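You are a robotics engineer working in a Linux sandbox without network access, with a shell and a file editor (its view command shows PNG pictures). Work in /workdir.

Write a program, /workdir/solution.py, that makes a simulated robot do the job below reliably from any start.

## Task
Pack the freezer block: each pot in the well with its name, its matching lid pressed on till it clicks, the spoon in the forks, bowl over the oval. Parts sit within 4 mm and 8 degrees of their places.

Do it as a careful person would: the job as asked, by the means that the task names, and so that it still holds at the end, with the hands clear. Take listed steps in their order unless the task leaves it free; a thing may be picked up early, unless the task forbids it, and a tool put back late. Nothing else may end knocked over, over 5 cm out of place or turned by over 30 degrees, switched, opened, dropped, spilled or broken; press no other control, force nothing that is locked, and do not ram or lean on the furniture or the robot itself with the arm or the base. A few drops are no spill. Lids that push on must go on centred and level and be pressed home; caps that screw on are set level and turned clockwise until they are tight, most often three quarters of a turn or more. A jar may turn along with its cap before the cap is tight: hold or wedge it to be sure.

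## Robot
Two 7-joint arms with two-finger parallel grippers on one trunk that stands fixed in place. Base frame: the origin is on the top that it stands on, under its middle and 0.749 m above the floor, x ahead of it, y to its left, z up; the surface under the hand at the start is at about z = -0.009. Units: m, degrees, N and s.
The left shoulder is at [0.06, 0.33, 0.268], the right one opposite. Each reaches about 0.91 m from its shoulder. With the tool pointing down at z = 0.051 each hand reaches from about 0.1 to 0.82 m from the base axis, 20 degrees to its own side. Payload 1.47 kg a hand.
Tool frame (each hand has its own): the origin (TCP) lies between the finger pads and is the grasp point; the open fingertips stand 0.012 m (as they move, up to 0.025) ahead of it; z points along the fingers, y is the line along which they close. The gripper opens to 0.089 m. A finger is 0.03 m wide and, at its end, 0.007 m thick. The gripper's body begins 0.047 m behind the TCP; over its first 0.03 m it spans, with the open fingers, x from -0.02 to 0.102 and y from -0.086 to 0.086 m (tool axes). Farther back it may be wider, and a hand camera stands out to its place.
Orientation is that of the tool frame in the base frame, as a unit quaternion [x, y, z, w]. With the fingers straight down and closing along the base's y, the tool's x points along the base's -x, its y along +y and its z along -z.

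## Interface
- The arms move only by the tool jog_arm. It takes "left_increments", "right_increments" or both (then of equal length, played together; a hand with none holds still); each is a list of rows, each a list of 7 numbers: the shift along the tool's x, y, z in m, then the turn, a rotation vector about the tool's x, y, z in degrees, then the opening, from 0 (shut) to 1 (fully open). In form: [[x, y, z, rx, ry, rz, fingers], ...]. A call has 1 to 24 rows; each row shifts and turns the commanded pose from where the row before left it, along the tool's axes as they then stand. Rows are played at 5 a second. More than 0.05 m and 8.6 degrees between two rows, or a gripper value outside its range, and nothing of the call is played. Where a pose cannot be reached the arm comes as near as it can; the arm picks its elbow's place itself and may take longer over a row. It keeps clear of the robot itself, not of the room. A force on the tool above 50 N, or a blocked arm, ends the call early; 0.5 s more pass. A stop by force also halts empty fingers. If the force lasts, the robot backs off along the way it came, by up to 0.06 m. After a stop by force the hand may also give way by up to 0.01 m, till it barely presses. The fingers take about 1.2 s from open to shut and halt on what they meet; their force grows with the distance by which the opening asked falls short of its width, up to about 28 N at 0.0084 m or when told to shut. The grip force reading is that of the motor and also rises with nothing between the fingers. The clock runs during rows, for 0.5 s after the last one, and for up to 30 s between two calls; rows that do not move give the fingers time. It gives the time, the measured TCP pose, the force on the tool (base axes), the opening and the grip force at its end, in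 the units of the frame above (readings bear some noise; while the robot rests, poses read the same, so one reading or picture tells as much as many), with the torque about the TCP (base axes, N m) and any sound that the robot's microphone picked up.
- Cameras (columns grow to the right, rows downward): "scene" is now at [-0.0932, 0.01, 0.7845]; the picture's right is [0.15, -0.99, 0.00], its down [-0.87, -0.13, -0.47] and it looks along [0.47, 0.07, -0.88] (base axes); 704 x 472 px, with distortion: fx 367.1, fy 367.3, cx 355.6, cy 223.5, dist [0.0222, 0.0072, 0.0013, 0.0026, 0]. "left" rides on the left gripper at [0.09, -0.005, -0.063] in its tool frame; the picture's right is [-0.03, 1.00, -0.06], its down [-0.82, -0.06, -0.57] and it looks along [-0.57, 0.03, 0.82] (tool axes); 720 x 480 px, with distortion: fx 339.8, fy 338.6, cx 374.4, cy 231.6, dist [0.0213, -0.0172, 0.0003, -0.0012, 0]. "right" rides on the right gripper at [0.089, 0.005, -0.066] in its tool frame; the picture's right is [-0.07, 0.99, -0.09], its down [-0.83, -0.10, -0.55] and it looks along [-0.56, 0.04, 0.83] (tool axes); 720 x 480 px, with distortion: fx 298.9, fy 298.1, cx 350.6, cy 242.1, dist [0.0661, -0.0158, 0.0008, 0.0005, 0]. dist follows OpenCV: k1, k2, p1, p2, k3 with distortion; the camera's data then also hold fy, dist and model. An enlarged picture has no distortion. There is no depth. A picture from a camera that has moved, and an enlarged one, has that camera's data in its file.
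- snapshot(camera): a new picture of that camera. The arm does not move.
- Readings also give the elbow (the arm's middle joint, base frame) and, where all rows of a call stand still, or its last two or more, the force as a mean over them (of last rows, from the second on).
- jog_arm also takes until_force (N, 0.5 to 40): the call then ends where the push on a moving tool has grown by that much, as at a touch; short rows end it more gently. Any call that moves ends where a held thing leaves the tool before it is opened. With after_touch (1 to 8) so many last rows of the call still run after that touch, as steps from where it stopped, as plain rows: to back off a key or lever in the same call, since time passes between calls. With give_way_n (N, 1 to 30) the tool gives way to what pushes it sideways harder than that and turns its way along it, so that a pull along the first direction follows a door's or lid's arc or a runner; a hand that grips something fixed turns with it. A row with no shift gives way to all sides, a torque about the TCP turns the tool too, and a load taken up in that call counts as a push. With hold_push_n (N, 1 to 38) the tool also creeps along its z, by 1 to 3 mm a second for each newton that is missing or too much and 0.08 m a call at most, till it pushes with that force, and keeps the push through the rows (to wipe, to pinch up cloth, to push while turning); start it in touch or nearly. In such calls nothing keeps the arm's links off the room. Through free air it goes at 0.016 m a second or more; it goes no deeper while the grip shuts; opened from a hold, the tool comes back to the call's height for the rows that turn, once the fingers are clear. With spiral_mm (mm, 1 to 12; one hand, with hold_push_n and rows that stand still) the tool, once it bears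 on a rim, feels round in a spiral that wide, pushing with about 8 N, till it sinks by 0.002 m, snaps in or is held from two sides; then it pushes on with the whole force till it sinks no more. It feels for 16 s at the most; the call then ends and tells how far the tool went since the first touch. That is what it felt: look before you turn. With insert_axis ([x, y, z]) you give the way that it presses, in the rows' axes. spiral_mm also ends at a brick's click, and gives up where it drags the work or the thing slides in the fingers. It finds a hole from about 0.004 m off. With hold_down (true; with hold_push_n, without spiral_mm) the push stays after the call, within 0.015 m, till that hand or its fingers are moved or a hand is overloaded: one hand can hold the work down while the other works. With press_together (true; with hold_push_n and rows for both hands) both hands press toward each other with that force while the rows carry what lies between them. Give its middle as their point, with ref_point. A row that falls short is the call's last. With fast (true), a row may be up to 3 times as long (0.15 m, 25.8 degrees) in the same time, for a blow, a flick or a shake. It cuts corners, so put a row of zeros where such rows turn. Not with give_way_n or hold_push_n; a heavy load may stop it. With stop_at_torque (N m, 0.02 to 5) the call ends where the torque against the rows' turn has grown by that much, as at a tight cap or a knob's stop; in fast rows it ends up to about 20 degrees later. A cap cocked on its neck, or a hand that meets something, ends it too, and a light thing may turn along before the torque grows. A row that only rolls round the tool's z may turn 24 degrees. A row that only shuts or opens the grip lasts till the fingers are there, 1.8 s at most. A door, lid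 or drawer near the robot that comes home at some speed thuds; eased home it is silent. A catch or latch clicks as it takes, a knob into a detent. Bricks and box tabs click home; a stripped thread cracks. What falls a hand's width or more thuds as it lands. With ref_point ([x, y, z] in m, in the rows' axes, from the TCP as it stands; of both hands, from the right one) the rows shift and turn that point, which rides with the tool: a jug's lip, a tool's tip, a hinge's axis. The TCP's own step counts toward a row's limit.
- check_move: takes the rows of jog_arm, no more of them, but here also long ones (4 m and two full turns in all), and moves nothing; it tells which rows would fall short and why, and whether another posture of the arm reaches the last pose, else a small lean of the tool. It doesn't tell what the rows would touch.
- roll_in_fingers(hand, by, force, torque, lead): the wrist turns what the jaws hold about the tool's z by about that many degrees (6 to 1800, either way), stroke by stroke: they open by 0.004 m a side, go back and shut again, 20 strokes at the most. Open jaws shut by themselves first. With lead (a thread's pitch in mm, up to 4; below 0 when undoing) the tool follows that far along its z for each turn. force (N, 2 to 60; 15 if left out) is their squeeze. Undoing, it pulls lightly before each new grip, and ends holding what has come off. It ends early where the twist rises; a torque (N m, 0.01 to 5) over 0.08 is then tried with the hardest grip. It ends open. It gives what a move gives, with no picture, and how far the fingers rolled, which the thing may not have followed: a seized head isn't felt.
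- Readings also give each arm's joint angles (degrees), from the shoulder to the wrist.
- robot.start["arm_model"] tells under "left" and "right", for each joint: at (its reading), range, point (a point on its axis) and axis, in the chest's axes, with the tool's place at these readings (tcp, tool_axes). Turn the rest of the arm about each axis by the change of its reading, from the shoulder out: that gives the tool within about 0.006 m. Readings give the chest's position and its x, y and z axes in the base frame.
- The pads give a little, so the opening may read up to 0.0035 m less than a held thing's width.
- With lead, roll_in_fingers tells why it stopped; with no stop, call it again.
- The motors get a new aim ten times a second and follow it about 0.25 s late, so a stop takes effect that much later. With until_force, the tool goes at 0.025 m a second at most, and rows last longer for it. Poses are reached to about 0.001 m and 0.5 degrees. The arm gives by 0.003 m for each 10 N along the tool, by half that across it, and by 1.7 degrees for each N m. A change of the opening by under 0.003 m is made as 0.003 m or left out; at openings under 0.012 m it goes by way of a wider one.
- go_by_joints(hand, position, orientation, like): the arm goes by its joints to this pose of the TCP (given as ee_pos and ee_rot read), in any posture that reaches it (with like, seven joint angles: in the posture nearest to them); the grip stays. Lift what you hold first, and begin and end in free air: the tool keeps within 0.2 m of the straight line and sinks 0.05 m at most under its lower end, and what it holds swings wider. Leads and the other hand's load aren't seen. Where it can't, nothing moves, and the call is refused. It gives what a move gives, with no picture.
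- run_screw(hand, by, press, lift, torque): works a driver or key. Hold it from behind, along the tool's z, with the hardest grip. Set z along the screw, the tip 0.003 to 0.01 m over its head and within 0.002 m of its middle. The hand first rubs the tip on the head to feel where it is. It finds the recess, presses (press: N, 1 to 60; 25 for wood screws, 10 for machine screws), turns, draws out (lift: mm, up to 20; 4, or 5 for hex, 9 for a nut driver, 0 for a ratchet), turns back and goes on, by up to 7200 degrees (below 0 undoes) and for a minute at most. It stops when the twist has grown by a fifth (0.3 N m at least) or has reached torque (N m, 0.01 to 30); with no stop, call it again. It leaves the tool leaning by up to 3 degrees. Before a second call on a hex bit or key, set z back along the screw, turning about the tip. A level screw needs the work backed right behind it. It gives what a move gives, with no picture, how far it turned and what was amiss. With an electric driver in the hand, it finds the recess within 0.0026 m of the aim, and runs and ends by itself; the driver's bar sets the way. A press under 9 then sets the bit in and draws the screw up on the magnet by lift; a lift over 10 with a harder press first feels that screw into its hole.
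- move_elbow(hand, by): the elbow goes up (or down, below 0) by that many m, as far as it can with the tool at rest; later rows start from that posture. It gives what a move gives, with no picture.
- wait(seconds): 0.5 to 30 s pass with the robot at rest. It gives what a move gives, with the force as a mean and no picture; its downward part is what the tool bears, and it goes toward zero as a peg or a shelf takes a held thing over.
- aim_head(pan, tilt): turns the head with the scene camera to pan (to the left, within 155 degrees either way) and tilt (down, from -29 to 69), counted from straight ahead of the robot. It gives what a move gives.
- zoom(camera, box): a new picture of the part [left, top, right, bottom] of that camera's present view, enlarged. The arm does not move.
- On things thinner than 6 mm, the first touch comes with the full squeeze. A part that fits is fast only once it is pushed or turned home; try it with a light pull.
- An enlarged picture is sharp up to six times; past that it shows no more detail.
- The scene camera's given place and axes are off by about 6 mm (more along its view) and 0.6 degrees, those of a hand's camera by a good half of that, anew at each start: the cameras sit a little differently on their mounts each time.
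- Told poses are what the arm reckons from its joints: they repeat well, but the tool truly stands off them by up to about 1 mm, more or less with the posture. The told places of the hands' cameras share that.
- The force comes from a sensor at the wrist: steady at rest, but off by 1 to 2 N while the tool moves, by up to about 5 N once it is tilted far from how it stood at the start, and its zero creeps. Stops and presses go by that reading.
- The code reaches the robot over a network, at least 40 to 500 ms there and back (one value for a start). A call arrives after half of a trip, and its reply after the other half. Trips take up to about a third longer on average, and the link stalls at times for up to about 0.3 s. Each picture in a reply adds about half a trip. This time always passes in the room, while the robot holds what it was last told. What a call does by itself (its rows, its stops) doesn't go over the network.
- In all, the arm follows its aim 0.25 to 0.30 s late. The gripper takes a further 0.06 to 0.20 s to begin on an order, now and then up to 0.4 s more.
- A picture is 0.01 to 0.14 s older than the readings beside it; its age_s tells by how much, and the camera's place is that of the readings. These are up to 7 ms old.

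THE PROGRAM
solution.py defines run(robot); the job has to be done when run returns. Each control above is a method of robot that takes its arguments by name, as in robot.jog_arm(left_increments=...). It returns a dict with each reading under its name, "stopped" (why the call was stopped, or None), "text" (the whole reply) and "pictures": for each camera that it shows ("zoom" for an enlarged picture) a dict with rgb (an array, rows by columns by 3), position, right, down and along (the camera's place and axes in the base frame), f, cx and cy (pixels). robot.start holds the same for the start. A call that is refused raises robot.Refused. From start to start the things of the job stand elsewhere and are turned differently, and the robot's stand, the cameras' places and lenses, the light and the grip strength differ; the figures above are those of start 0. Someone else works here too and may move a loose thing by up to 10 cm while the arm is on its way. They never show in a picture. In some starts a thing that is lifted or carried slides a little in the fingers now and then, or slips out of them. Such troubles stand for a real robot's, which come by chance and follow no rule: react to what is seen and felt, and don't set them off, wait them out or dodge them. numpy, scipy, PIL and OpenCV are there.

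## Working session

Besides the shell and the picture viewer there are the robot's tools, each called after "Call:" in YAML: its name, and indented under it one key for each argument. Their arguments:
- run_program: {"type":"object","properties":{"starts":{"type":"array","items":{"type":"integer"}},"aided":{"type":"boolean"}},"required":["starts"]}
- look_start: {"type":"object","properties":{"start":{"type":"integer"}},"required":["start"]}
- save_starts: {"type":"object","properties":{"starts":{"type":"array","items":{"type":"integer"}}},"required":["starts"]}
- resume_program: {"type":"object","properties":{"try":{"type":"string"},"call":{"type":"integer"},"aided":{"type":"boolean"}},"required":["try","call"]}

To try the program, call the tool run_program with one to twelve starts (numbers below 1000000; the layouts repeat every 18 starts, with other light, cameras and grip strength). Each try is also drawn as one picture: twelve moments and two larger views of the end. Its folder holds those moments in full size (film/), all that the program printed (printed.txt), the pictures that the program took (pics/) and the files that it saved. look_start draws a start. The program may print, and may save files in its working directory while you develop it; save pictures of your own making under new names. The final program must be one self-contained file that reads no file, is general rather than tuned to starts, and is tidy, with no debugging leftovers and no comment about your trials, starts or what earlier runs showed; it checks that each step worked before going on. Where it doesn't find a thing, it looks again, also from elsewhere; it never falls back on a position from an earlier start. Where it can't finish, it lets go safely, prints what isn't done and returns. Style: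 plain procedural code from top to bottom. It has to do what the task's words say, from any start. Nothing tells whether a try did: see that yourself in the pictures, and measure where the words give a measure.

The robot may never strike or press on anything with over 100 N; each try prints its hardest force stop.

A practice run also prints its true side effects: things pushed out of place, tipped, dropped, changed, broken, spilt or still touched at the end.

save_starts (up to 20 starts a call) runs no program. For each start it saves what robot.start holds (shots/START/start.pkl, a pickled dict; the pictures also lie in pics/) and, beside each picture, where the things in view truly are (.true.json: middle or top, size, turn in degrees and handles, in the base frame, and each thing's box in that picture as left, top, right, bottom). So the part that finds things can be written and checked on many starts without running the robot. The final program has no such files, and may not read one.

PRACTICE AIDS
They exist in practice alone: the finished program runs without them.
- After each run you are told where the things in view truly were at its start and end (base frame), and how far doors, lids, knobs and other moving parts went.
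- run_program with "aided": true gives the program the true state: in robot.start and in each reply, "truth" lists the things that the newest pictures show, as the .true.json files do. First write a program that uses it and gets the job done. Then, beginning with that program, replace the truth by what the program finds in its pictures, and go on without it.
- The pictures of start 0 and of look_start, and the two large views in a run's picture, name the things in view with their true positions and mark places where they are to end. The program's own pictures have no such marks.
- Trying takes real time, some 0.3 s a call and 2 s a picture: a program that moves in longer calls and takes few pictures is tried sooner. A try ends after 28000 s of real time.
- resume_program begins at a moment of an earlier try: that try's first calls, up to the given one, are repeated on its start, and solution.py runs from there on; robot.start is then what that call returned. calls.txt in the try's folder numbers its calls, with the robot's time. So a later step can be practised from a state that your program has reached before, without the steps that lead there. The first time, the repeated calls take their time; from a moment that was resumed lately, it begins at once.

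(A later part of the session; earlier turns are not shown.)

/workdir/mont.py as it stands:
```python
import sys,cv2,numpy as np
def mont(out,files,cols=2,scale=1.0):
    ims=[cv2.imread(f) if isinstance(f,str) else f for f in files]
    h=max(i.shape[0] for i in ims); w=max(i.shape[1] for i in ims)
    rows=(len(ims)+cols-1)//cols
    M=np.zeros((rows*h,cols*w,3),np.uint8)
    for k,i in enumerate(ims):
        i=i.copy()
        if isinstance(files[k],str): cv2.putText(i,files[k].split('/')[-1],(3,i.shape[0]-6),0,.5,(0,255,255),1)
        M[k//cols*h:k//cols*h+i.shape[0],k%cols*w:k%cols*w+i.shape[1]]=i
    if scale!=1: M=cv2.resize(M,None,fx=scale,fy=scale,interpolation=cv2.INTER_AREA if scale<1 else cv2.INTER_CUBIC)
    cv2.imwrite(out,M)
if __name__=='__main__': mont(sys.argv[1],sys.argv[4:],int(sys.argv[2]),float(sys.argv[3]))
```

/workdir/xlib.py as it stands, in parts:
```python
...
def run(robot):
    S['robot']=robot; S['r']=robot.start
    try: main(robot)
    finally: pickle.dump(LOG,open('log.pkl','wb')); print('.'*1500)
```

```bash
cd /workdir; cat runs/005_start0/printed.txt | cut -c1-260; ls runs/005_start0
```

```text
park [0.3297, -0.4503, 0.2999] [-22.5, -36.3, -1.1, 137.1, -0.7, 79.3, 2.1] [0.2, -0.1, 0.2] 0.0887 0.0 {'time_s': 3.8}
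j [0.3139, 0.151, 0.1996] [33.5, -30.0, 1.5, 149.5, 0.9, 60.7, -0.3] [0.0, -0.4, 0.0] 0.0887 0.0 {'time_s': 7.7}
-155 [0.3138, 0.151, 0.1711] [57.1, -29.7, -21.1, 152.7, -12.6, 56.0, -109.4] [-0.1, -0.4, 0.1] 0.0887 0.0 {'time_s': 12.1}
-95 [0.3141, 0.1512, 0.1706] [44.9, -28.1, -9.5, 152.9, -5.4, 54.9, -55.3] [-0.2, -0.2, 0.3] 0.0887 0.0 {'time_s': 15.4}
-35 [0.3141, 0.1509, 0.1696] [34.8, -27.6, 0.4, 153.1, 0.3, 54.5, -0.1] [0.0, -0.4, -0.1] 0.0887 0.0 {'time_s': 18.7}
25 [0.3142, 0.1513, 0.1701] [22.9, -28.3, 11.8, 153.0, 6.9, 55.0, 54.3] [0.1, -0.2, 0.0] 0.0887 0.1 {'time_s': 22.1}
85 [0.3141, 0.1513, 0.1702] [10.9, -30.2, 23.4, 152.8, 14.0, 55.9, 108.5] [0.0, -0.1, 0.1] 0.0887 0.1 {'time_s': 25.5}
-35 [0.2624, 0.1867, 0.1303] [63.7, -75.5, -44.7, 181.1, -56.3, 57.5, 33.8] [-0.4, -0.1, 0.0] 0.0887 0.0 {'time_s': 30.4}
-35 [0.3304, 0.1397, 0.1649] [108.0, -28.2, -67.3, 135.6, -23.9, 73.8, 22.4] [-0.2, -0.1, 0.1] 0.0887 0.0 {'time_s': 33.2}
-105 [0.3372, 0.2407, 0.1351] [75.0, -83.5, -77.6, 154.1, -50.6, 72.6, -59.3] [0.0, -0.3, -0.1] 0.0887 0.1 {'time_s': 37.1}
35 [0.2388, 0.098, 0.1348] [138.5, -42.8, -61.1, 151.6, -59.4, 86.2, 149.9] [0.5, 0.3, 0.2] 0.0887 0.0 {'time_s': 42.7}
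-35 [0.2972, 0.1632, 0.2753] [126.9, -83.3, -45.5, 135.6, -50.7, 113.6, 58.7] [-0.1, -0.2, 0.0] 0.0887 0.1 {'time_s': 46.5}
park [0.3305, 0.4496, 0.2996] [-24.7, -36.4, 0.7, 137.3, 0.3, 79.0, 0.8] [0.0, -0.5, -0.2] 0.0887 0.0 {'time_s': 77.4}
j [0.3137, 0.1518, 0.1997] [62.0, 15.7, 0.2, 101.8, -0.1, 62.8, 2.3] [0.4, -0.3, 0.0] 0.0887 0.1 {'time_s': 80.2}
-60 [0.3144, 0.1501, 0.1698] [71.8, 17.2, -10.8, 105.1, 3.9, 57.9, 119.5] [0.1, 0.1, 0.2] 0.0887 0.0 {'time_s': 84.5}
0 [0.3141, 0.1519, 0.17] [67.1, 17.1, -5.5, 105.2, 1.9, 57.5, 60.6] [0.3, 0.0, 0.1] 0.0887 0.1 {'time_s': 87.9}
60 [0.3141, 0.1504, 0.1698] [59.6, 17.1, 2.9, 104.9, -1.0, 58.2, 3.0] [0.5, 0.0, 0.0] 0.0887 0.0 {'time_s': 91.2}
120 [0.3136, 0.1513, 0.1695] [54.9, 17.4, 8.2, 104.8, -3.0, 58.0, -55.5] [0.2, -0.1, 0.2] 0.0887 0.0 {'time_s': 94.5}
180 [0.3147, 0.1513, 0.1703] [46.9, 17.9, 16.9, 104.6, -6.1, 58.4, -113.9] [0.1, 0.1, 0.2] 0.0887 0.0 {'time_s': 97.9}
60 [0.2811, 0.096, 0.1307] [50.1, 0.3, 12.5, 142.2, -3.1, 17.6, 5.4] [0.2, -0.3, 0.1] 0.0887 0.1 {'time_s': 102.8}
60 [0.3246, 0.1675, 0.164] [55.8, 34.4, 8.3, 78.3, -3.6, 82.7, 4.3] [0.0, -0.2, -0.1] 0.0887 0.1 {'time_s': 105.7}
-10 [0.2331, 0.167, 0.1391] [81.4, 16.5, -1.5, 113.8, -32.6, 53.5, 103.3] [0.3, -0.1, 0.1] 0.0887 0.0 {'time_s': 109.4, 'right hand out of reach, approached as far as the arm can': 'row 11 (row 11: the arm would meet the other arm; short by 0.01 m and 7.0 degr
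130 [0.3732, 0.0806, 0.1348] [31.7, 15.5, 11.2, 117.4, 35.2, 51.6, -110.9] [0.2, 0.1, 0.0] 0.0887 0.0 {'time_s': 114.5}
60 [0.3036, 0.1336, 0.2754] [50.6, 9.2, 12.7, 98.1, -2.1, 72.9, 3.9] [0.4, 0.0, 0.1] 0.0887 0.0 {'time_s': 118.3}
pre [0.5004, -0.0803, 0.0248] [32.7, 25.3, -3.2, 120.5, 2.6, 34.1, -1.8] [0.1, 0.0, 0.2] 0.0887 0.1 {'time_s': 132.8}
touch1 [0.5005, -0.0802, 0.003] [32.4, 28.2, -2.8, 120.4, 2.6, 31.3, -2.4] [0.5, -0.1, 0.7] 0.0887 0.2 {'stopped': "stopped in row 16 (right hand): the force on the tool changed by as much as was asked; the commanded pose now lies on the row's line, as far alo
 rest [0.5005, -0.0802, 0.003] [32.4, 28.2, -2.8, 120.4, 2.6, 31.3, -2.4] [0.2, -0.1, 0.7] 0.0887 0.1 {'time_s': 138.7}
 up [0.5001, -0.0808, 0.0395] [32.5, 23.4, -3.0, 120.3, 2.1, 36.3, -2.0] [0.2, -0.3, 0.2] 0.0887 0.2 {'time_s': 140.0}
pre [0.4993, -0.0796, 0.0248] [32.4, 25.3, -2.8, 120.4, 2.2, 34.3, -2.0] [0.4, -0.1, 0.2] 0.076 0.0 {'time_s': 142.9}
touch0.85 [0.4996, -0.0793, 0.0076] [32.3, 27.6, -2.6, 120.3, 2.3, 32.1, -2.0] [0.1, 0.2, 0.8] 0.076 0.0 {'stopped': "stopped in row 14 (right hand): the force on the tool changed by as much as was asked; the commanded pose now lies on the row's line, as far a
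 rest [0.4996, -0.0793, 0.0076] [32.3, 27.6, -2.6, 120.3, 2.3, 32.1, -2.0] [0.2, -0.1, 0.5] 0.076 0.1 {'time_s': 148.2}
 up [0.4996, -0.0808, 0.0402] [32.8, 23.3, -3.2, 120.1, 1.4, 36.8, -0.8] [0.0, -0.1, 0.3] 0.076 0.1 {'time_s': 149.6}
pre [0.5007, -0.0797, 0.025] [32.0, 25.4, -2.4, 120.2, 2.2, 34.5, -2.2] [0.1, -0.1, 0.3] 0.062 0.1 {'time_s': 152.3}
touch0.7 [0.5003, -0.0797, 0.0116] [31.9, 27.2, -2.3, 120.2, 2.3, 32.7, -2.2] [-0.1, -0.2, 0.9] 0.062 0.1 {'stopped': "stopped in row 12 (right hand): the force on the tool changed by as much as was asked; the commanded pose now lies on the row's line, as far 
 rest [0.5004, -0.0797, 0.0116] [31.9, 27.2, -2.3, 120.2, 2.3, 32.7, -2.2] [0.1, 0.0, 0.4] 0.062 0.1 {'time_s': 157.2}
 up [0.4997, -0.0797, 0.0399] [32.4, 23.4, -2.7, 120.1, 1.4, 36.7, -1.3] [0.3, -0.2, 0.3] 0.062 0.0 {'time_s': 158.6}
pre [0.5004, -0.0804, 0.0252] [32.0, 25.1, -2.5, 120.7, 1.9, 33.8, -1.5] [0.2, -0.1, 0.4] 0.0527 0.1 {'time_s': 161.6}
touch0.6 [0.4999, -0.0805, 0.0132] [31.6, 26.8, -2.1, 120.4, 2.1, 32.8, -2.2] [0.4, 0.2, 0.8] 0.0527 0.1 {'stopped': "stopped in row 10 (right hand): the force on the tool changed by as much as was asked; the commanded pose now lies on the row's line, as far a
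 rest [0.4998, -0.0806, 0.0132] [31.6, 26.8, -2.1, 120.4, 2.1, 32.8, -2.2] [0.1, -0.1, 0.6] 0.0527 0.0 {'time_s': 166.2}
 up [0.5006, -0.0796, 0.0398] [32.1, 23.6, -2.5, 119.8, 1.2, 36.8, -1.2] [0.1, 0.0, 0.1] 0.0527 0.2 {'time_s': 167.5}
pre [0.4995, -0.0798, 0.0256] [31.6, 25.2, -2.0, 120.5, 1.9, 34.3, -2.0] [0.0, 0.0, 0.3] 0.044 0.0 {'time_s': 170.5}
touch0.5 [0.4997, -0.0795, 0.0144] [31.6, 26.7, -1.9, 120.3, 1.9, 33.0, -2.0] [0.0, -0.1, 0.8] 0.044 0.1 {'stopped': "stopped in row 10 (right hand): the force on the tool changed by as much as was asked; the commanded pose now lies on the row's line, as far a
 rest [0.4998, -0.0795, 0.0144] [31.5, 26.7, -1.9, 120.4, 1.9, 32.9, -2.1] [0.0, -0.4, 0.4] 0.044 0.3 {'time_s': 175.0}
 up [0.4993, -0.0804, 0.0402] [32.0, 23.3, -2.4, 120.3, 1.1, 36.5, -0.8] [-0.1, -0.1, 0.1] 0.044 0.0 {'time_s': 176.5}
pre [0.5006, -0.0807, 0.0256] [31.3, 25.2, -1.8, 120.4, 1.7, 34.4, -2.1] [0.1, 0.0, 0.3] 0.0267 0.1 {'time_s': 179.3}
touch0.3 [0.5006, -0.0804, 0.0159] [31.3, 26.5, -1.8, 120.3, 1.7, 33.2, -2.1] [-0.1, -0.1, 0.9] 0.0267 0.0 {'stopped': "stopped in row 8 (right hand): the force on the tool changed by as much as was asked; the commanded pose now lies on the row's line, as far 
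 rest [0.5006, -0.0804, 0.0159] [31.2, 26.5, -1.8, 120.3, 1.8, 33.1, -2.1] [-0.1, 0.0, 0.5] 0.0267 0.1 {'time_s': 183.5}
 up [0.4993, -0.08, 0.0398] [32.1, 23.2, -2.4, 120.5, 0.8, 36.0, -0.3] [-0.1, -0.1, 0.1] 0.0267 0.0 {'time_s': 184.9}
pre [0.4998, -0.0799, 0.0246] [31.3, 25.4, -1.7, 120.2, 1.6, 34.5, -1.7] [0.0, -0.1, 0.5] 0.0127 0.1 {'time_s': 188.0}
touch0.15 [0.5001, -0.0799, 0.016] [31.2, 26.5, -1.6, 120.2, 1.7, 33.3, -1.7] [0.2, 0.2, 0.7] 0.0127 0.1 {'stopped': "stopped in row 8 (right hand): the force on the tool changed by as much as was asked; the commanded pose now lies on the row's line, as far al
 rest [0.5001, -0.0799, 0.016] [31.2, 26.5, -1.6, 120.2, 1.7, 33.3, -1.7] [0.1, 0.0, 0.6] 0.0127 0.0 {'time_s': 192.2}
 up [0.4995, -0.0795, 0.0396] [31.6, 23.5, -1.9, 120.0, 0.9, 36.6, -0.9] [0.0, 0.0, 0.4] 0.0127 0.0 {'time_s': 193.5}
pre [0.4996, -0.0805, 0.0245] [31.1, 25.2, -1.6, 120.5, 1.6, 34.2, -1.2] [0.0, -0.1, 0.2] 0.0 23.1 {'time_s': 196.5}
touch0 [0.4996, -0.0803, 0.015] [31.0, 26.5, -1.5, 120.4, 1.6, 33.0, -1.2] [0.0, -0.1, 0.9] 0.0 22.5 {'stopped': "stopped in row 8 (right hand): the force on the tool changed by as much as was asked; the commanded pose now lies on the row's line, as far along 
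 rest [0.4996, -0.0803, 0.015] [31.0, 26.5, -1.5, 120.5, 1.6, 33.0, -1.2] [-0.2, -0.1, 0.7] 0.0 22.9 {'time_s': 200.8}
 push [0.4996, -0.0803, 0.015] [31.1, 26.6, -1.5, 120.4, 1.6, 33.0, -1.2] [-0.9, -0.6, 2.9] 0.0 22.5 {'time_s': 202.4}
 push [0.4996, -0.0803, 0.015] [31.1, 26.6, -1.5, 120.4, 1.6, 33.0, -1.2] [-1.8, -1.3, 5.2] 0.0 22.6 {'time_s': 204.1}
 push [0.4996, -0.0803, 0.0149] [31.1, 26.6, -1.5, 120.4, 1.6, 33.0, -1.2] [-3.1, -1.9, 7.4] 0.0 22.5 {'time_s': 205.7}
 push [0.4996, -0.0803, 0.0149] [31.1, 26.6, -1.5, 120.4, 1.6, 33.0, -1.2] [-4.0, -2.4, 9.5] 0.0 23.1 {'time_s': 207.2}
 still [0.4996, -0.0803, 0.0149] [31.1, 26.6, -1.5, 120.4, 1.6, 33.0, -1.2] [-4.2, -2.4, 9.6] 0.0 22.6 {'time_s': 208.7}
 still [0.4997, -0.0803, 0.0149] [31.1, 26.6, -1.5, 120.4, 1.6, 33.0, -1.2] [-4.1, -2.4, 9.6] 0.0 22.9 {'time_s': 210.0}
 up [0.5003, -0.0798, 0.0359] [31.1, 23.7, -1.5, 120.7, 1.0, 35.2, -1.3] [0.1, 0.0, 0.4] 0.0 22.3 {'time_s': 211.4}
 nudge [0.5003, -0.0798, 0.0359] [31.1, 23.7, -1.5, 120.7, 1.0, 35.2, -1.3] [0.1, 0.0, 0.4] 0.0 23.1 {'time_s': 212.7}
 nudge [0.5003, -0.0798, 0.0359] [31.1, 23.7, -1.5, 120.7, 1.0, 35.2, -1.3] [0.0, -0.2, 0.2] 0.0 22.8 {'time_s': 213.8}
 nudge [0.5014, -0.0795, 0.036] [31.1, 23.8, -1.5, 120.4, 1.0, 35.3, -1.4] [0.0, 0.1, 0.2] 0.0 22.9 {'time_s': 215.0}
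 nudge [0.5013, -0.0795, 0.036] [31.1, 23.8, -1.5, 120.4, 1.0, 35.3, -1.4] [-0.2, -0.1, 0.0] 0.0 22.9 {'time_s': 216.1}
 nudge [0.5013, -0.0795, 0.036] [31.1, 23.8, -1.5, 120.4, 1.0, 35.3, -1.4] [0.1, 0.0, 0.2] 0.0 22.6 {'time_s': 217.3}
 nudge [0.5013, -0.0795, 0.036] [31.1, 23.8, -1.5, 120.4, 1.0, 35.3, -1.4] [-0.1, -0.1, 0.0] 0.0 23.0 {'time_s': 218.4}
....................................................................................................................................................................................................................................................................
calls.txt
film
film.png
log.pkl
pics
printed.txt
solution.py
```

```bash
cd /workdir; sed -i "s/print('.'\*1500)/print(' '*3000)/" xlib.py; grep -m1 touch1 runs/005_start0/printed.txt | cut -c90-; grep -m1 "out of reach" runs/005_start0/printed.txt | cut -c100-; python3 -c "
import pickle
from mont import *
L=pickle.load(open('runs/005_start0/log.pkl','rb'))
print([(i,l[0]) for i,l in enumerate(L)])
mont('v/a.png',[l[2]['rgb'][...,::-1] for l in L if l[0]=='grip'],2)
mont('v/b.png',[l[2]['rgb'][...,::-1] for l in L if l[0] in('fork','pot','lid') and 'dist' not in l[2]][1:],2)
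"
```

```text
7] 0.0887 0.2 {'stopped': "stopped in row 16 (right hand): the force on the tool changed by as much as was asked; the commanded pose now lies on the row's line, as far along as the tool got", 'time_s': 137.0, 'stopped in row 16 (right hand)': "the force on the tool changed by as much as was asked; the commanded pose now lies on the row's line, as far along as the tool got"}
.0 {'time_s': 109.4, 'right hand out of reach, approached as far as the arm can': 'row 11 (row 11: the arm would meet the other arm; short by 0.01 m and 7.0 degrees)'}
[(0, 'cal'), (1, 'cal'), (2, 'cal'), (3, 'cal'), (4, 'cal'), (5, 'cal'), (6, 'cal'), (7, 'cal'), (8, 'cal'), (9, 'cal'), (10, 'top'), (11, 'fork'), (12, 'fork'), (13, 'fork'), (14, 'fork'), (15, 'fork'), (16, 'fork'), (17, 'pot'), (18, 'pot'), (19, 'pot'), (20, 'pot'), (21, 'cal'), (22, 'cal'), (23, 'cal'), (24, 'cal'), (25, 'cal'), (26, 'cal'), (27, 'cal'), (28, 'cal'), (29, 'cal'), (30, 'cal'), (31, 'lid'), (32, 'lid'), (33, 'lid'), (34, 'lid'), (35, 'grip'), (36, 'grip'), (37, 'grip'), (38, 'grip'), (39, 'grip'), (40, 'grip'), (41, 'scene')]
```

View /workdir/v/a.png

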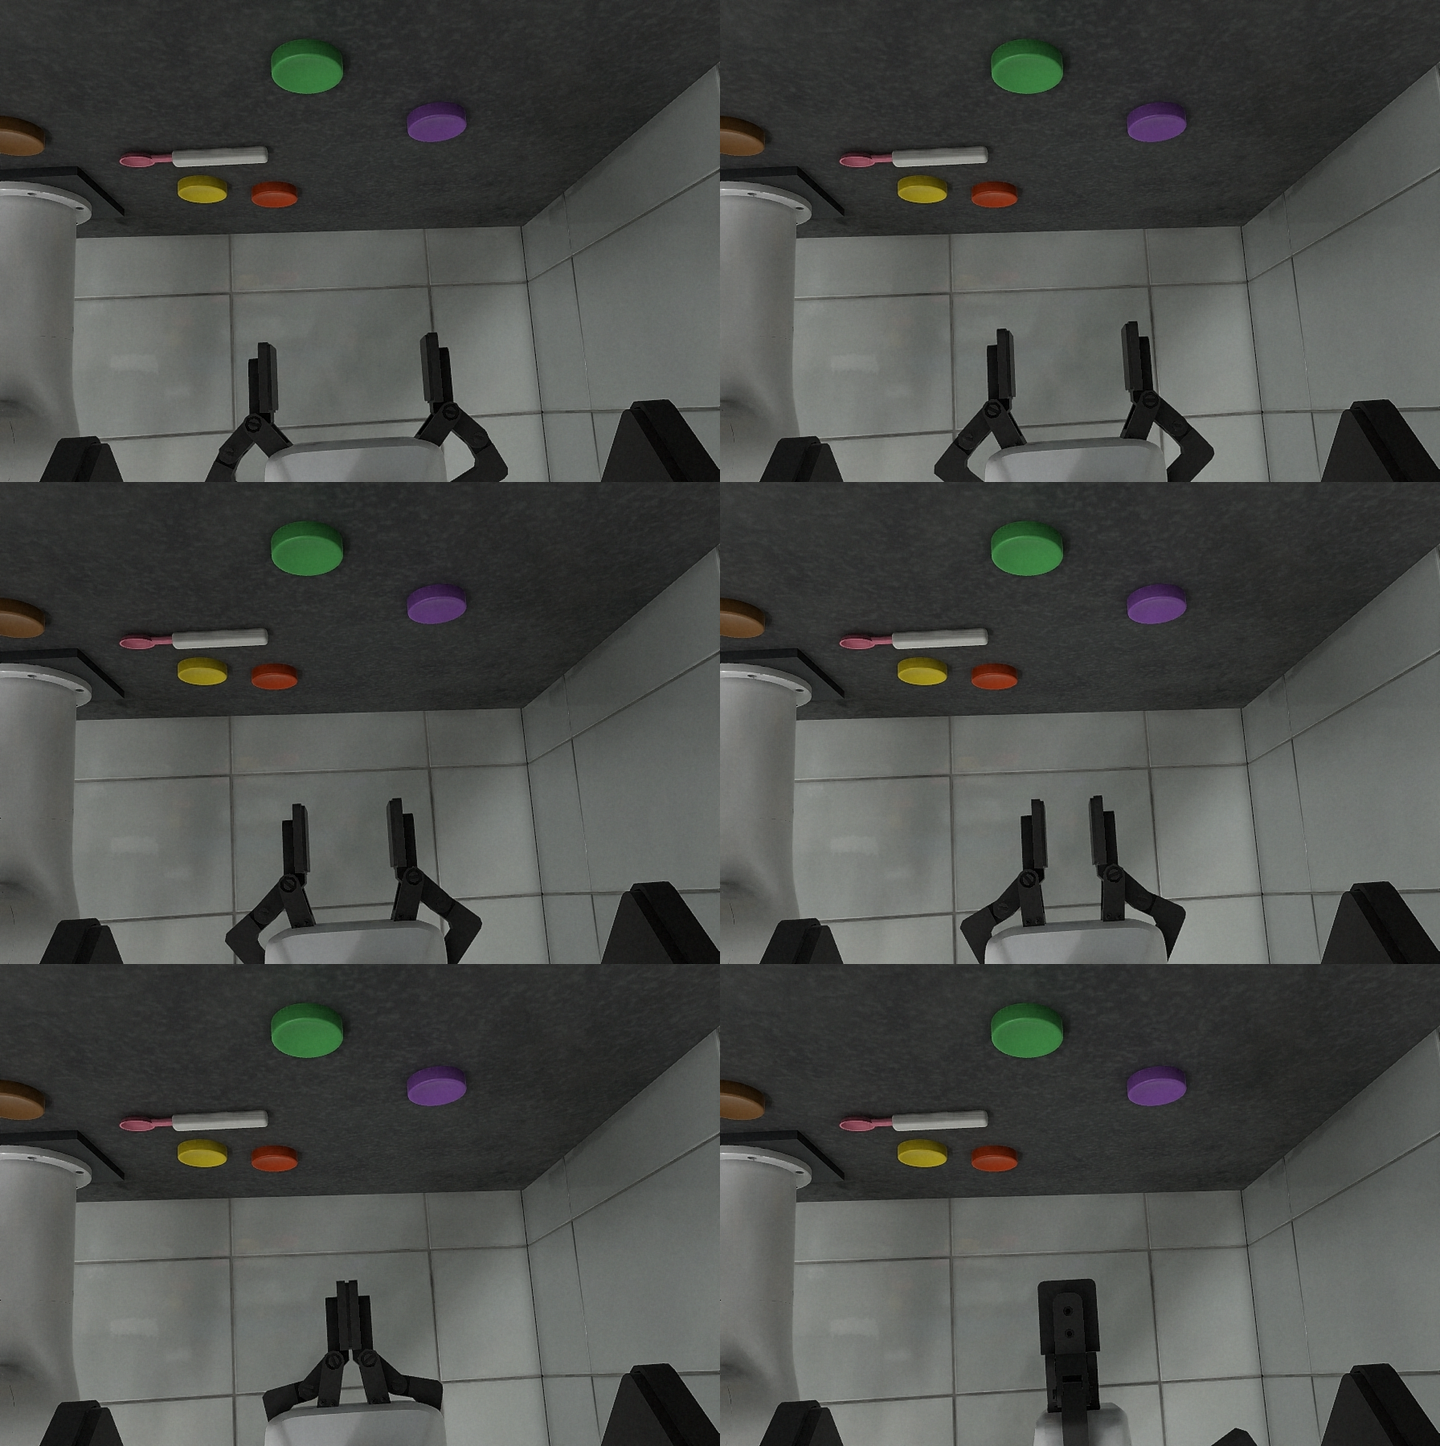

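View /workdir/v/b.png

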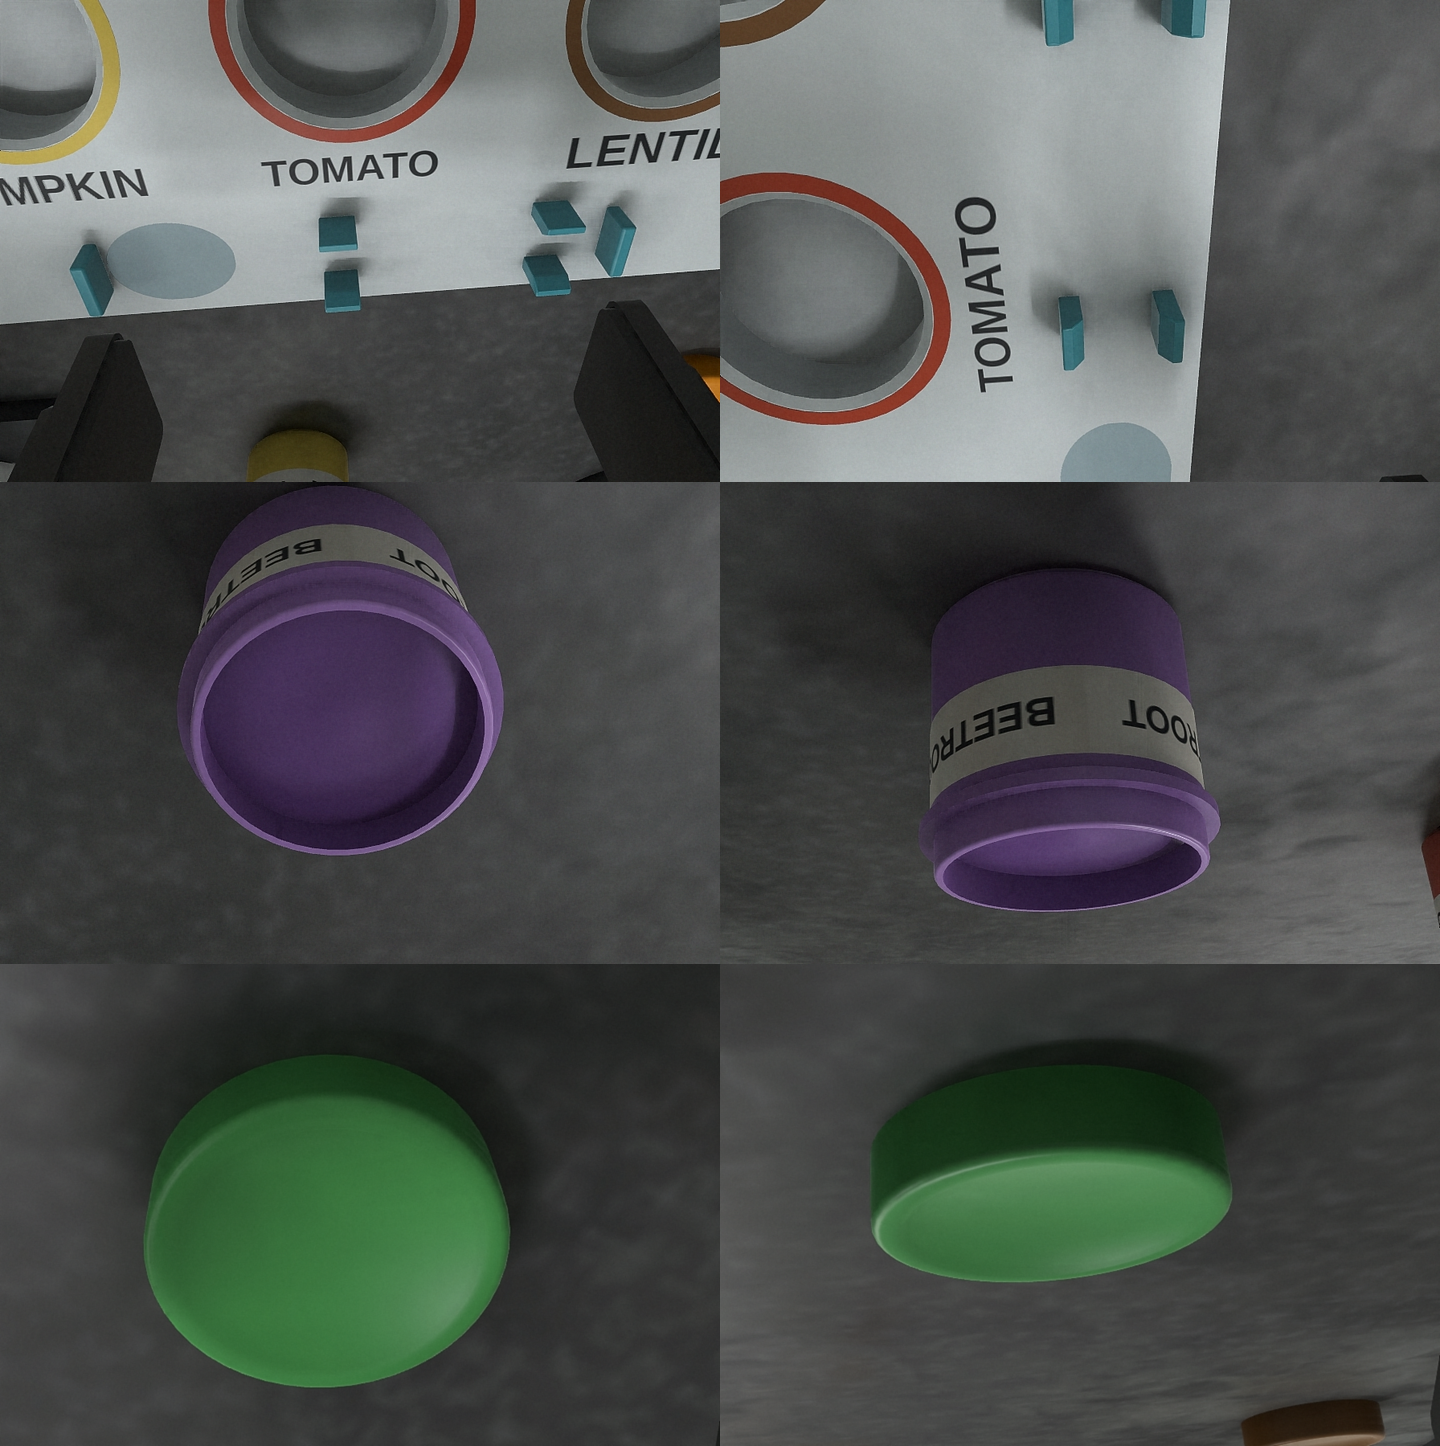

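```bash
cd /workdir; cat > cam.py <<'E'
import numpy as np, cv2, pickle
from scipy.spatial.transform import Rotation as Rot
from scipy.optimize import least_squares
def mk(p):
    R=np.array([p['right'],p['down'],p['along']]).T; u,_,vt=np.linalg.svd(R)
    return dict(rgb=p['rgb'],R=u@vt,p=np.array(p['position'],float),K=np.array([[p['f'],0,p['cx']],[0,p.get('fy',p['f']),p['cy']],[0,0,1]]),d=np.array(p.get('dist',np.zeros(5)),float))
def fix(c,e): return dict(c,p=c['p']+c['R']@e[:3],R=c['R']@Rot.from_rotvec(e[3:6]).as_matrix())
def proj(c,P):
    q=(np.asarray(P)-c['p'])@c['R']; x=q[...,0]/q[...,2]; y=q[...,1]/q[...,2]; k1,k2,p1,p2,k3=c['d']; r=x*x+y*y; g=1+r*(k1+r*(k2+r*k3))
    return np.stack([(x*g+2*p1*x*y+p2*(r+2*x*x))*c['K'][0,0]+c['K'][0,2],(y*g+p1*(r+2*y*y)+2*p2*x*y)*c['K'][1,1]+c['K'][1,2]],-1)
def norm(c,uv): 
    q=cv2.undistortPoints(np.asarray(uv,float).reshape(-1,1,2),c['K'],c['d']).reshape(-1,2); return np.c_[q,np.ones(len(q))]
def hit(c,q,z):
    d=q@c['R'].T; return c['p']+d*((z-c['p'][2])/d[:,2:])
def samp(img,uv):
    uv=uv.astype(np.float32); return cv2.remap(img,uv[...,0],uv[...,1],cv2.INTER_LINEAR)
E
cat > ba.py <<'E'
from cam import *
L=pickle.load(open('runs/005_start0/log.pkl','rb'))
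V=[(l[1],mk(l[2]),l[0]) for l in L if l[0] in('cal','top','fork')]
# x: left6,right6, cx,cy,z,yaw,px,py,r, duv(full), duv(zoom)
x=np.r_[np.zeros(12),.345,.151,.015,np.radians(-89),.076,.078,.0295,0,0]
def cen(x):
    c,s=np.cos(x[15]),np.sin(x[15]); return np.array([[i*x[16],j*x[17]] for j in(.5,-.5) for i in(-1,0,1)])@np.array([[c,s],[-s,c]])+x[12:14]
def cm(v,x): return fix(v[1],x[:6] if v[0]=='left' else x[6:12])
a=np.linspace(0,2*np.pi,48,endpoint=False); U=np.c_[np.cos(a),np.sin(a)]
for it,w in enumerate((.011,.008,.005,.003,.002,.002)):
    obs=[]
    for v in V:
        c=cm(v,x); f=c['rgb'].astype(np.float32); sat=f.max(2)-f.min(2) if it<4 else -f.min(2)
        t=np.arange(-w,w,.0001); Q=[];I=[]
        for k,ce in enumerate(cen(x)):
            P=ce+U[:,None]*(x[18]+t)[None,:,None]; P=np.concatenate([P,np.full(P.shape[:2]+(1,),x[14])],2); uv=proj(c,P)
            pr=cv2.GaussianBlur(samp(sat,uv),(0,0),4,sigmaY=.01); g=-np.gradient(pr,axis=1); j=g.argmax(1); q=uv[np.arange(48),j]; ok=(g.max(1)>1.2)&(q>5).all(1)&(q<[715,475]).all(1)
            Q+=list(q[ok]); I+=[k]*ok.sum()
        obs.append((norm(c,Q),np.array(I)))
    def res(x,sp=False):
        C=cen(x); r=[(np.linalg.norm(hit(cm(v,x),q+np.array([1,1,0])*x[19 if v[1]['d'].any() else 20]/v[1]['K'][0,0],x[14])[:,:2]-C[i],axis=1)-x[18])*1e3 for v,(q,i) in zip(V,obs)]
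        return r if sp else np.r_[np.concatenate(r),x[20]*100]
    x=least_squares(res,x,loss='cauchy',f_scale=w*100,x_scale='jac').x
    print(np.round(x[:19]*1e3,2),x[19:],np.median(abs(res(x))))
print([round(float(np.median(abs(r))),2) for r in res(x,True)])
pickle.dump(x,open('ba0.pkl','wb'))
from mont import *
def rect(v,z,u0,u1,v0,v1,k):
    u,w=np.meshgrid(np.arange(u0,u1,1/k),np.arange(v1,v0,-1/k)); c,s=np.cos(x[15]),np.sin(x[15])
    P=np.stack([x[12]+(c*u-s*w)/1e3,x[13]+(s*u+c*w)/1e3,u*0+z],-1); im=samp(v[1]['rgb'],proj(cm(v,x),P))[...,::-1].copy()
    for g in range(-200,200,10):
        if u0<g<u1: im[::3,int((g-u0)*k)]=(0,0,255); cv2.putText(im,str(g),(int((g-u0)*k)+2,10),0,.35,(0,255,255))
        if v0<g<v1: im[int((v1-g)*k),::3]=(0,0,255); cv2.putText(im,str(g),(0,int((v1-g)*k)-2),0,.35,(0,255,255))
    return im
cv2.imwrite('v/a.png',rect(V[0],x[14],-130,130,-140,90,5))
E
python3 ba.py
```

```text
[-8.40000e-01  1.00000e-01  2.03000e+00 -3.08000e+00  1.70000e+00
  2.06000e+00 -1.08000e+00  1.26000e+00 -4.00000e+00  2.91000e+00
  8.00000e-02 -2.90000e+00  3.35930e+02  1.51590e+02  1.51400e+01
 -1.55641e+03  8.13300e+01  8.32200e+01  2.98500e+01] [ 0.32207653 -0.00033056] 0.17413849529934397
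[-8.50000e-01  9.00000e-02  2.03000e+00 -3.27000e+00  1.68000e+00
  1.89000e+00 -1.18000e+00  1.38000e+00 -4.37000e+00  2.99000e+00
  4.30000e-01 -3.01000e+00  3.35820e+02  1.51620e+02  1.51800e+01
 -1.55606e+03  8.14600e+01  8.35200e+01  2.99100e+01] [ 0.33074471 -0.00036578] 0.17896689219203468
[-8.20000e-01  8.00000e-02  2.01000e+00 -3.32000e+00  1.57000e+00
  1.87000e+00 -1.20000e+00  1.31000e+00 -4.40000e+00  2.73000e+00
  5.10000e-01 -3.10000e+00  3.35820e+02  1.51620e+02  1.51800e+01
 -1.55609e+03  8.14600e+01  8.35300e+01  2.99200e+01] [ 3.31036473e-01 -3.17109086e-04] 0.18044615695116117
[-8.0000e-01  7.0000e-02  2.0000e+00 -3.3900e+00  1.4900e+00  1.8300e+00
 -1.2500e+00  1.2100e+00 -4.4200e+00  2.4100e+00  6.9000e-01 -3.2400e+00
  3.3580e+02  1.5162e+02  1.5190e+01 -1.5561e+03  8.1460e+01  8.3530e+01
  2.9920e+01] [ 3.28870560e-01 -2.48118266e-04] 0.17528720764297887
[-7.50000e-01  4.00000e-02  2.02000e+00 -3.48000e+00  1.26000e+00
  1.58000e+00 -1.45000e+00  9.80000e-01 -4.42000e+00  1.69000e+00
  1.32000e+00 -3.24000e+00  3.35780e+02  1.51630e+02  1.51300e+01
 -1.55596e+03  8.14500e+01  8.35300e+01  2.99900e+01] [ 3.52211811e-01 -7.43832138e-05] 0.17048325916359935
[-7.50000e-01  4.00000e-02  2.01000e+00 -3.51000e+00  1.28000e+00
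  1.56000e+00 -1.44000e+00  9.80000e-01 -4.44000e+00  1.68000e+00
  1.29000e+00 -3.24000e+00  3.35780e+02  1.51630e+02  1.51200e+01
 -1.55594e+03  8.14500e+01  8.35300e+01  2.99900e+01] [ 3.51443302e-01 -7.55373908e-05] 0.17001960079585793
[0.26, 0.18, 0.09, 0.1, 0.31, 0.21, 0.15, 0.2, 0.26, 0.08, 0.1, 0.12, 0.1, 0.1, 0.1, 0.19, 0.1, 0.34, 0.36, 0.3, 0.14, 0.18, 0.13, 0.08, 0.27, 0.16, 0.16]
```

View /workdir/v/a.png

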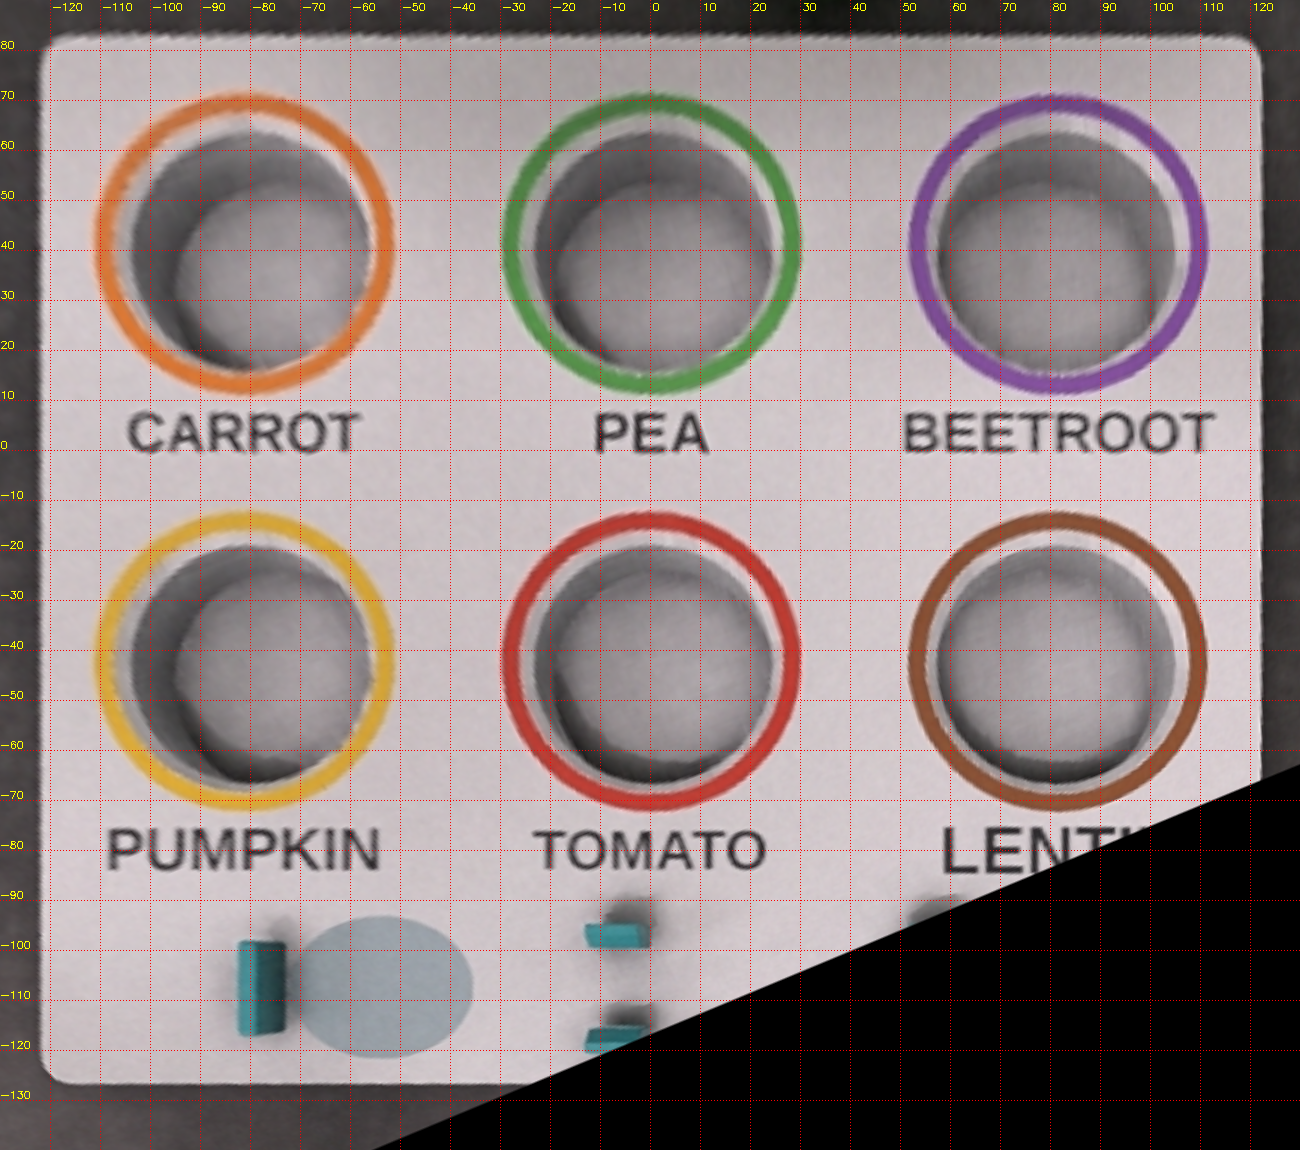

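```bash
cd /workdir; cat > m2.py <<'E'
from cam import *
from mont import *
import json
L=pickle.load(open('runs/005_start0/log.pkl','rb')); x=pickle.load(open('ba0.pkl','rb')); sc=1.018
def cm(i):
    c=mk(L[i][2]); return fix(c,x[:6] if L[i][1]=='left' else x[6:12])
def rect(c,o,a,b,u0,u1,v0,v1,k,gain=1,st=10):
    u,w=np.meshgrid(np.arange(u0,u1,1/k),np.arange(v1,v0,-1/k))
    P=np.array(o)+(u[...,None]*np.array(a)+w[...,None]*np.array(b))*sc/1e3; im=np.clip(samp(c['rgb'],proj(c,P))[...,::-1]*float(gain),0,255).astype(np.uint8).copy()
    for g in range(-200,200,st):
        if u0<g<u1: im[::4,int((g-u0)*k)]=(0,0,255); cv2.putText(im,str(g),(int((g-u0)*k)+2,10),0,.35,(0,255,255))
        if v0<g<v1: im[int((v1-g)*k),::4]=(0,0,255); cv2.putText(im,str(g),(0,int((v1-g)*k)-2),0,.35,(0,255,255))
    return im
c,s=np.cos(x[15]),np.sin(x[15]); o=[x[12],x[13],x[14]]
A=[rect(cm(i),o,[c,s,0],[-s,c,0],-85,85,-126,-88,7) for i in (10,14)]
A+=[rect(cm(10),[x[12],x[13],x[14]+.013*sc],[c,s,0],[-s,c,0],-85,85,-126,-88,7)]
p=json.load(open('runs/004_start0/pics/006_right.json')); p['rgb']=cv2.imread('runs/004_start0/pics/006_right.png')[...,::-1]
A+=[rect(fix(mk(p),x[6:12]),[.331,-.254,-.002],[1,0,0],[0,1,0],-85,85,-19,19,7)]
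p=json.load(open('runs/004_start0/pics/009_right.json')); p['rgb']=cv2.imread('runs/004_start0/pics/009_right.png')[...,::-1]
A+=[rect(fix(mk(p),x[6:12]),[.331,-.254,-.0093],[1,0,0],[0,0,1],-85,85,-8,22,7)]
cv2.imwrite('v/a.png',np.vstack(A))
mont('v/b.png',[rect(cm(20),[.423,.397,-.0093],[1,0,0],[0,0,1],-32,32,-10,56,9,1.8,5),rect(cm(34),[.381,-.1,-.0093],[0,1,0],[0,0,1],-32,32,-20,46,9,1.5,5)])
E
python3 m2.py
```

```text
(no output)
```

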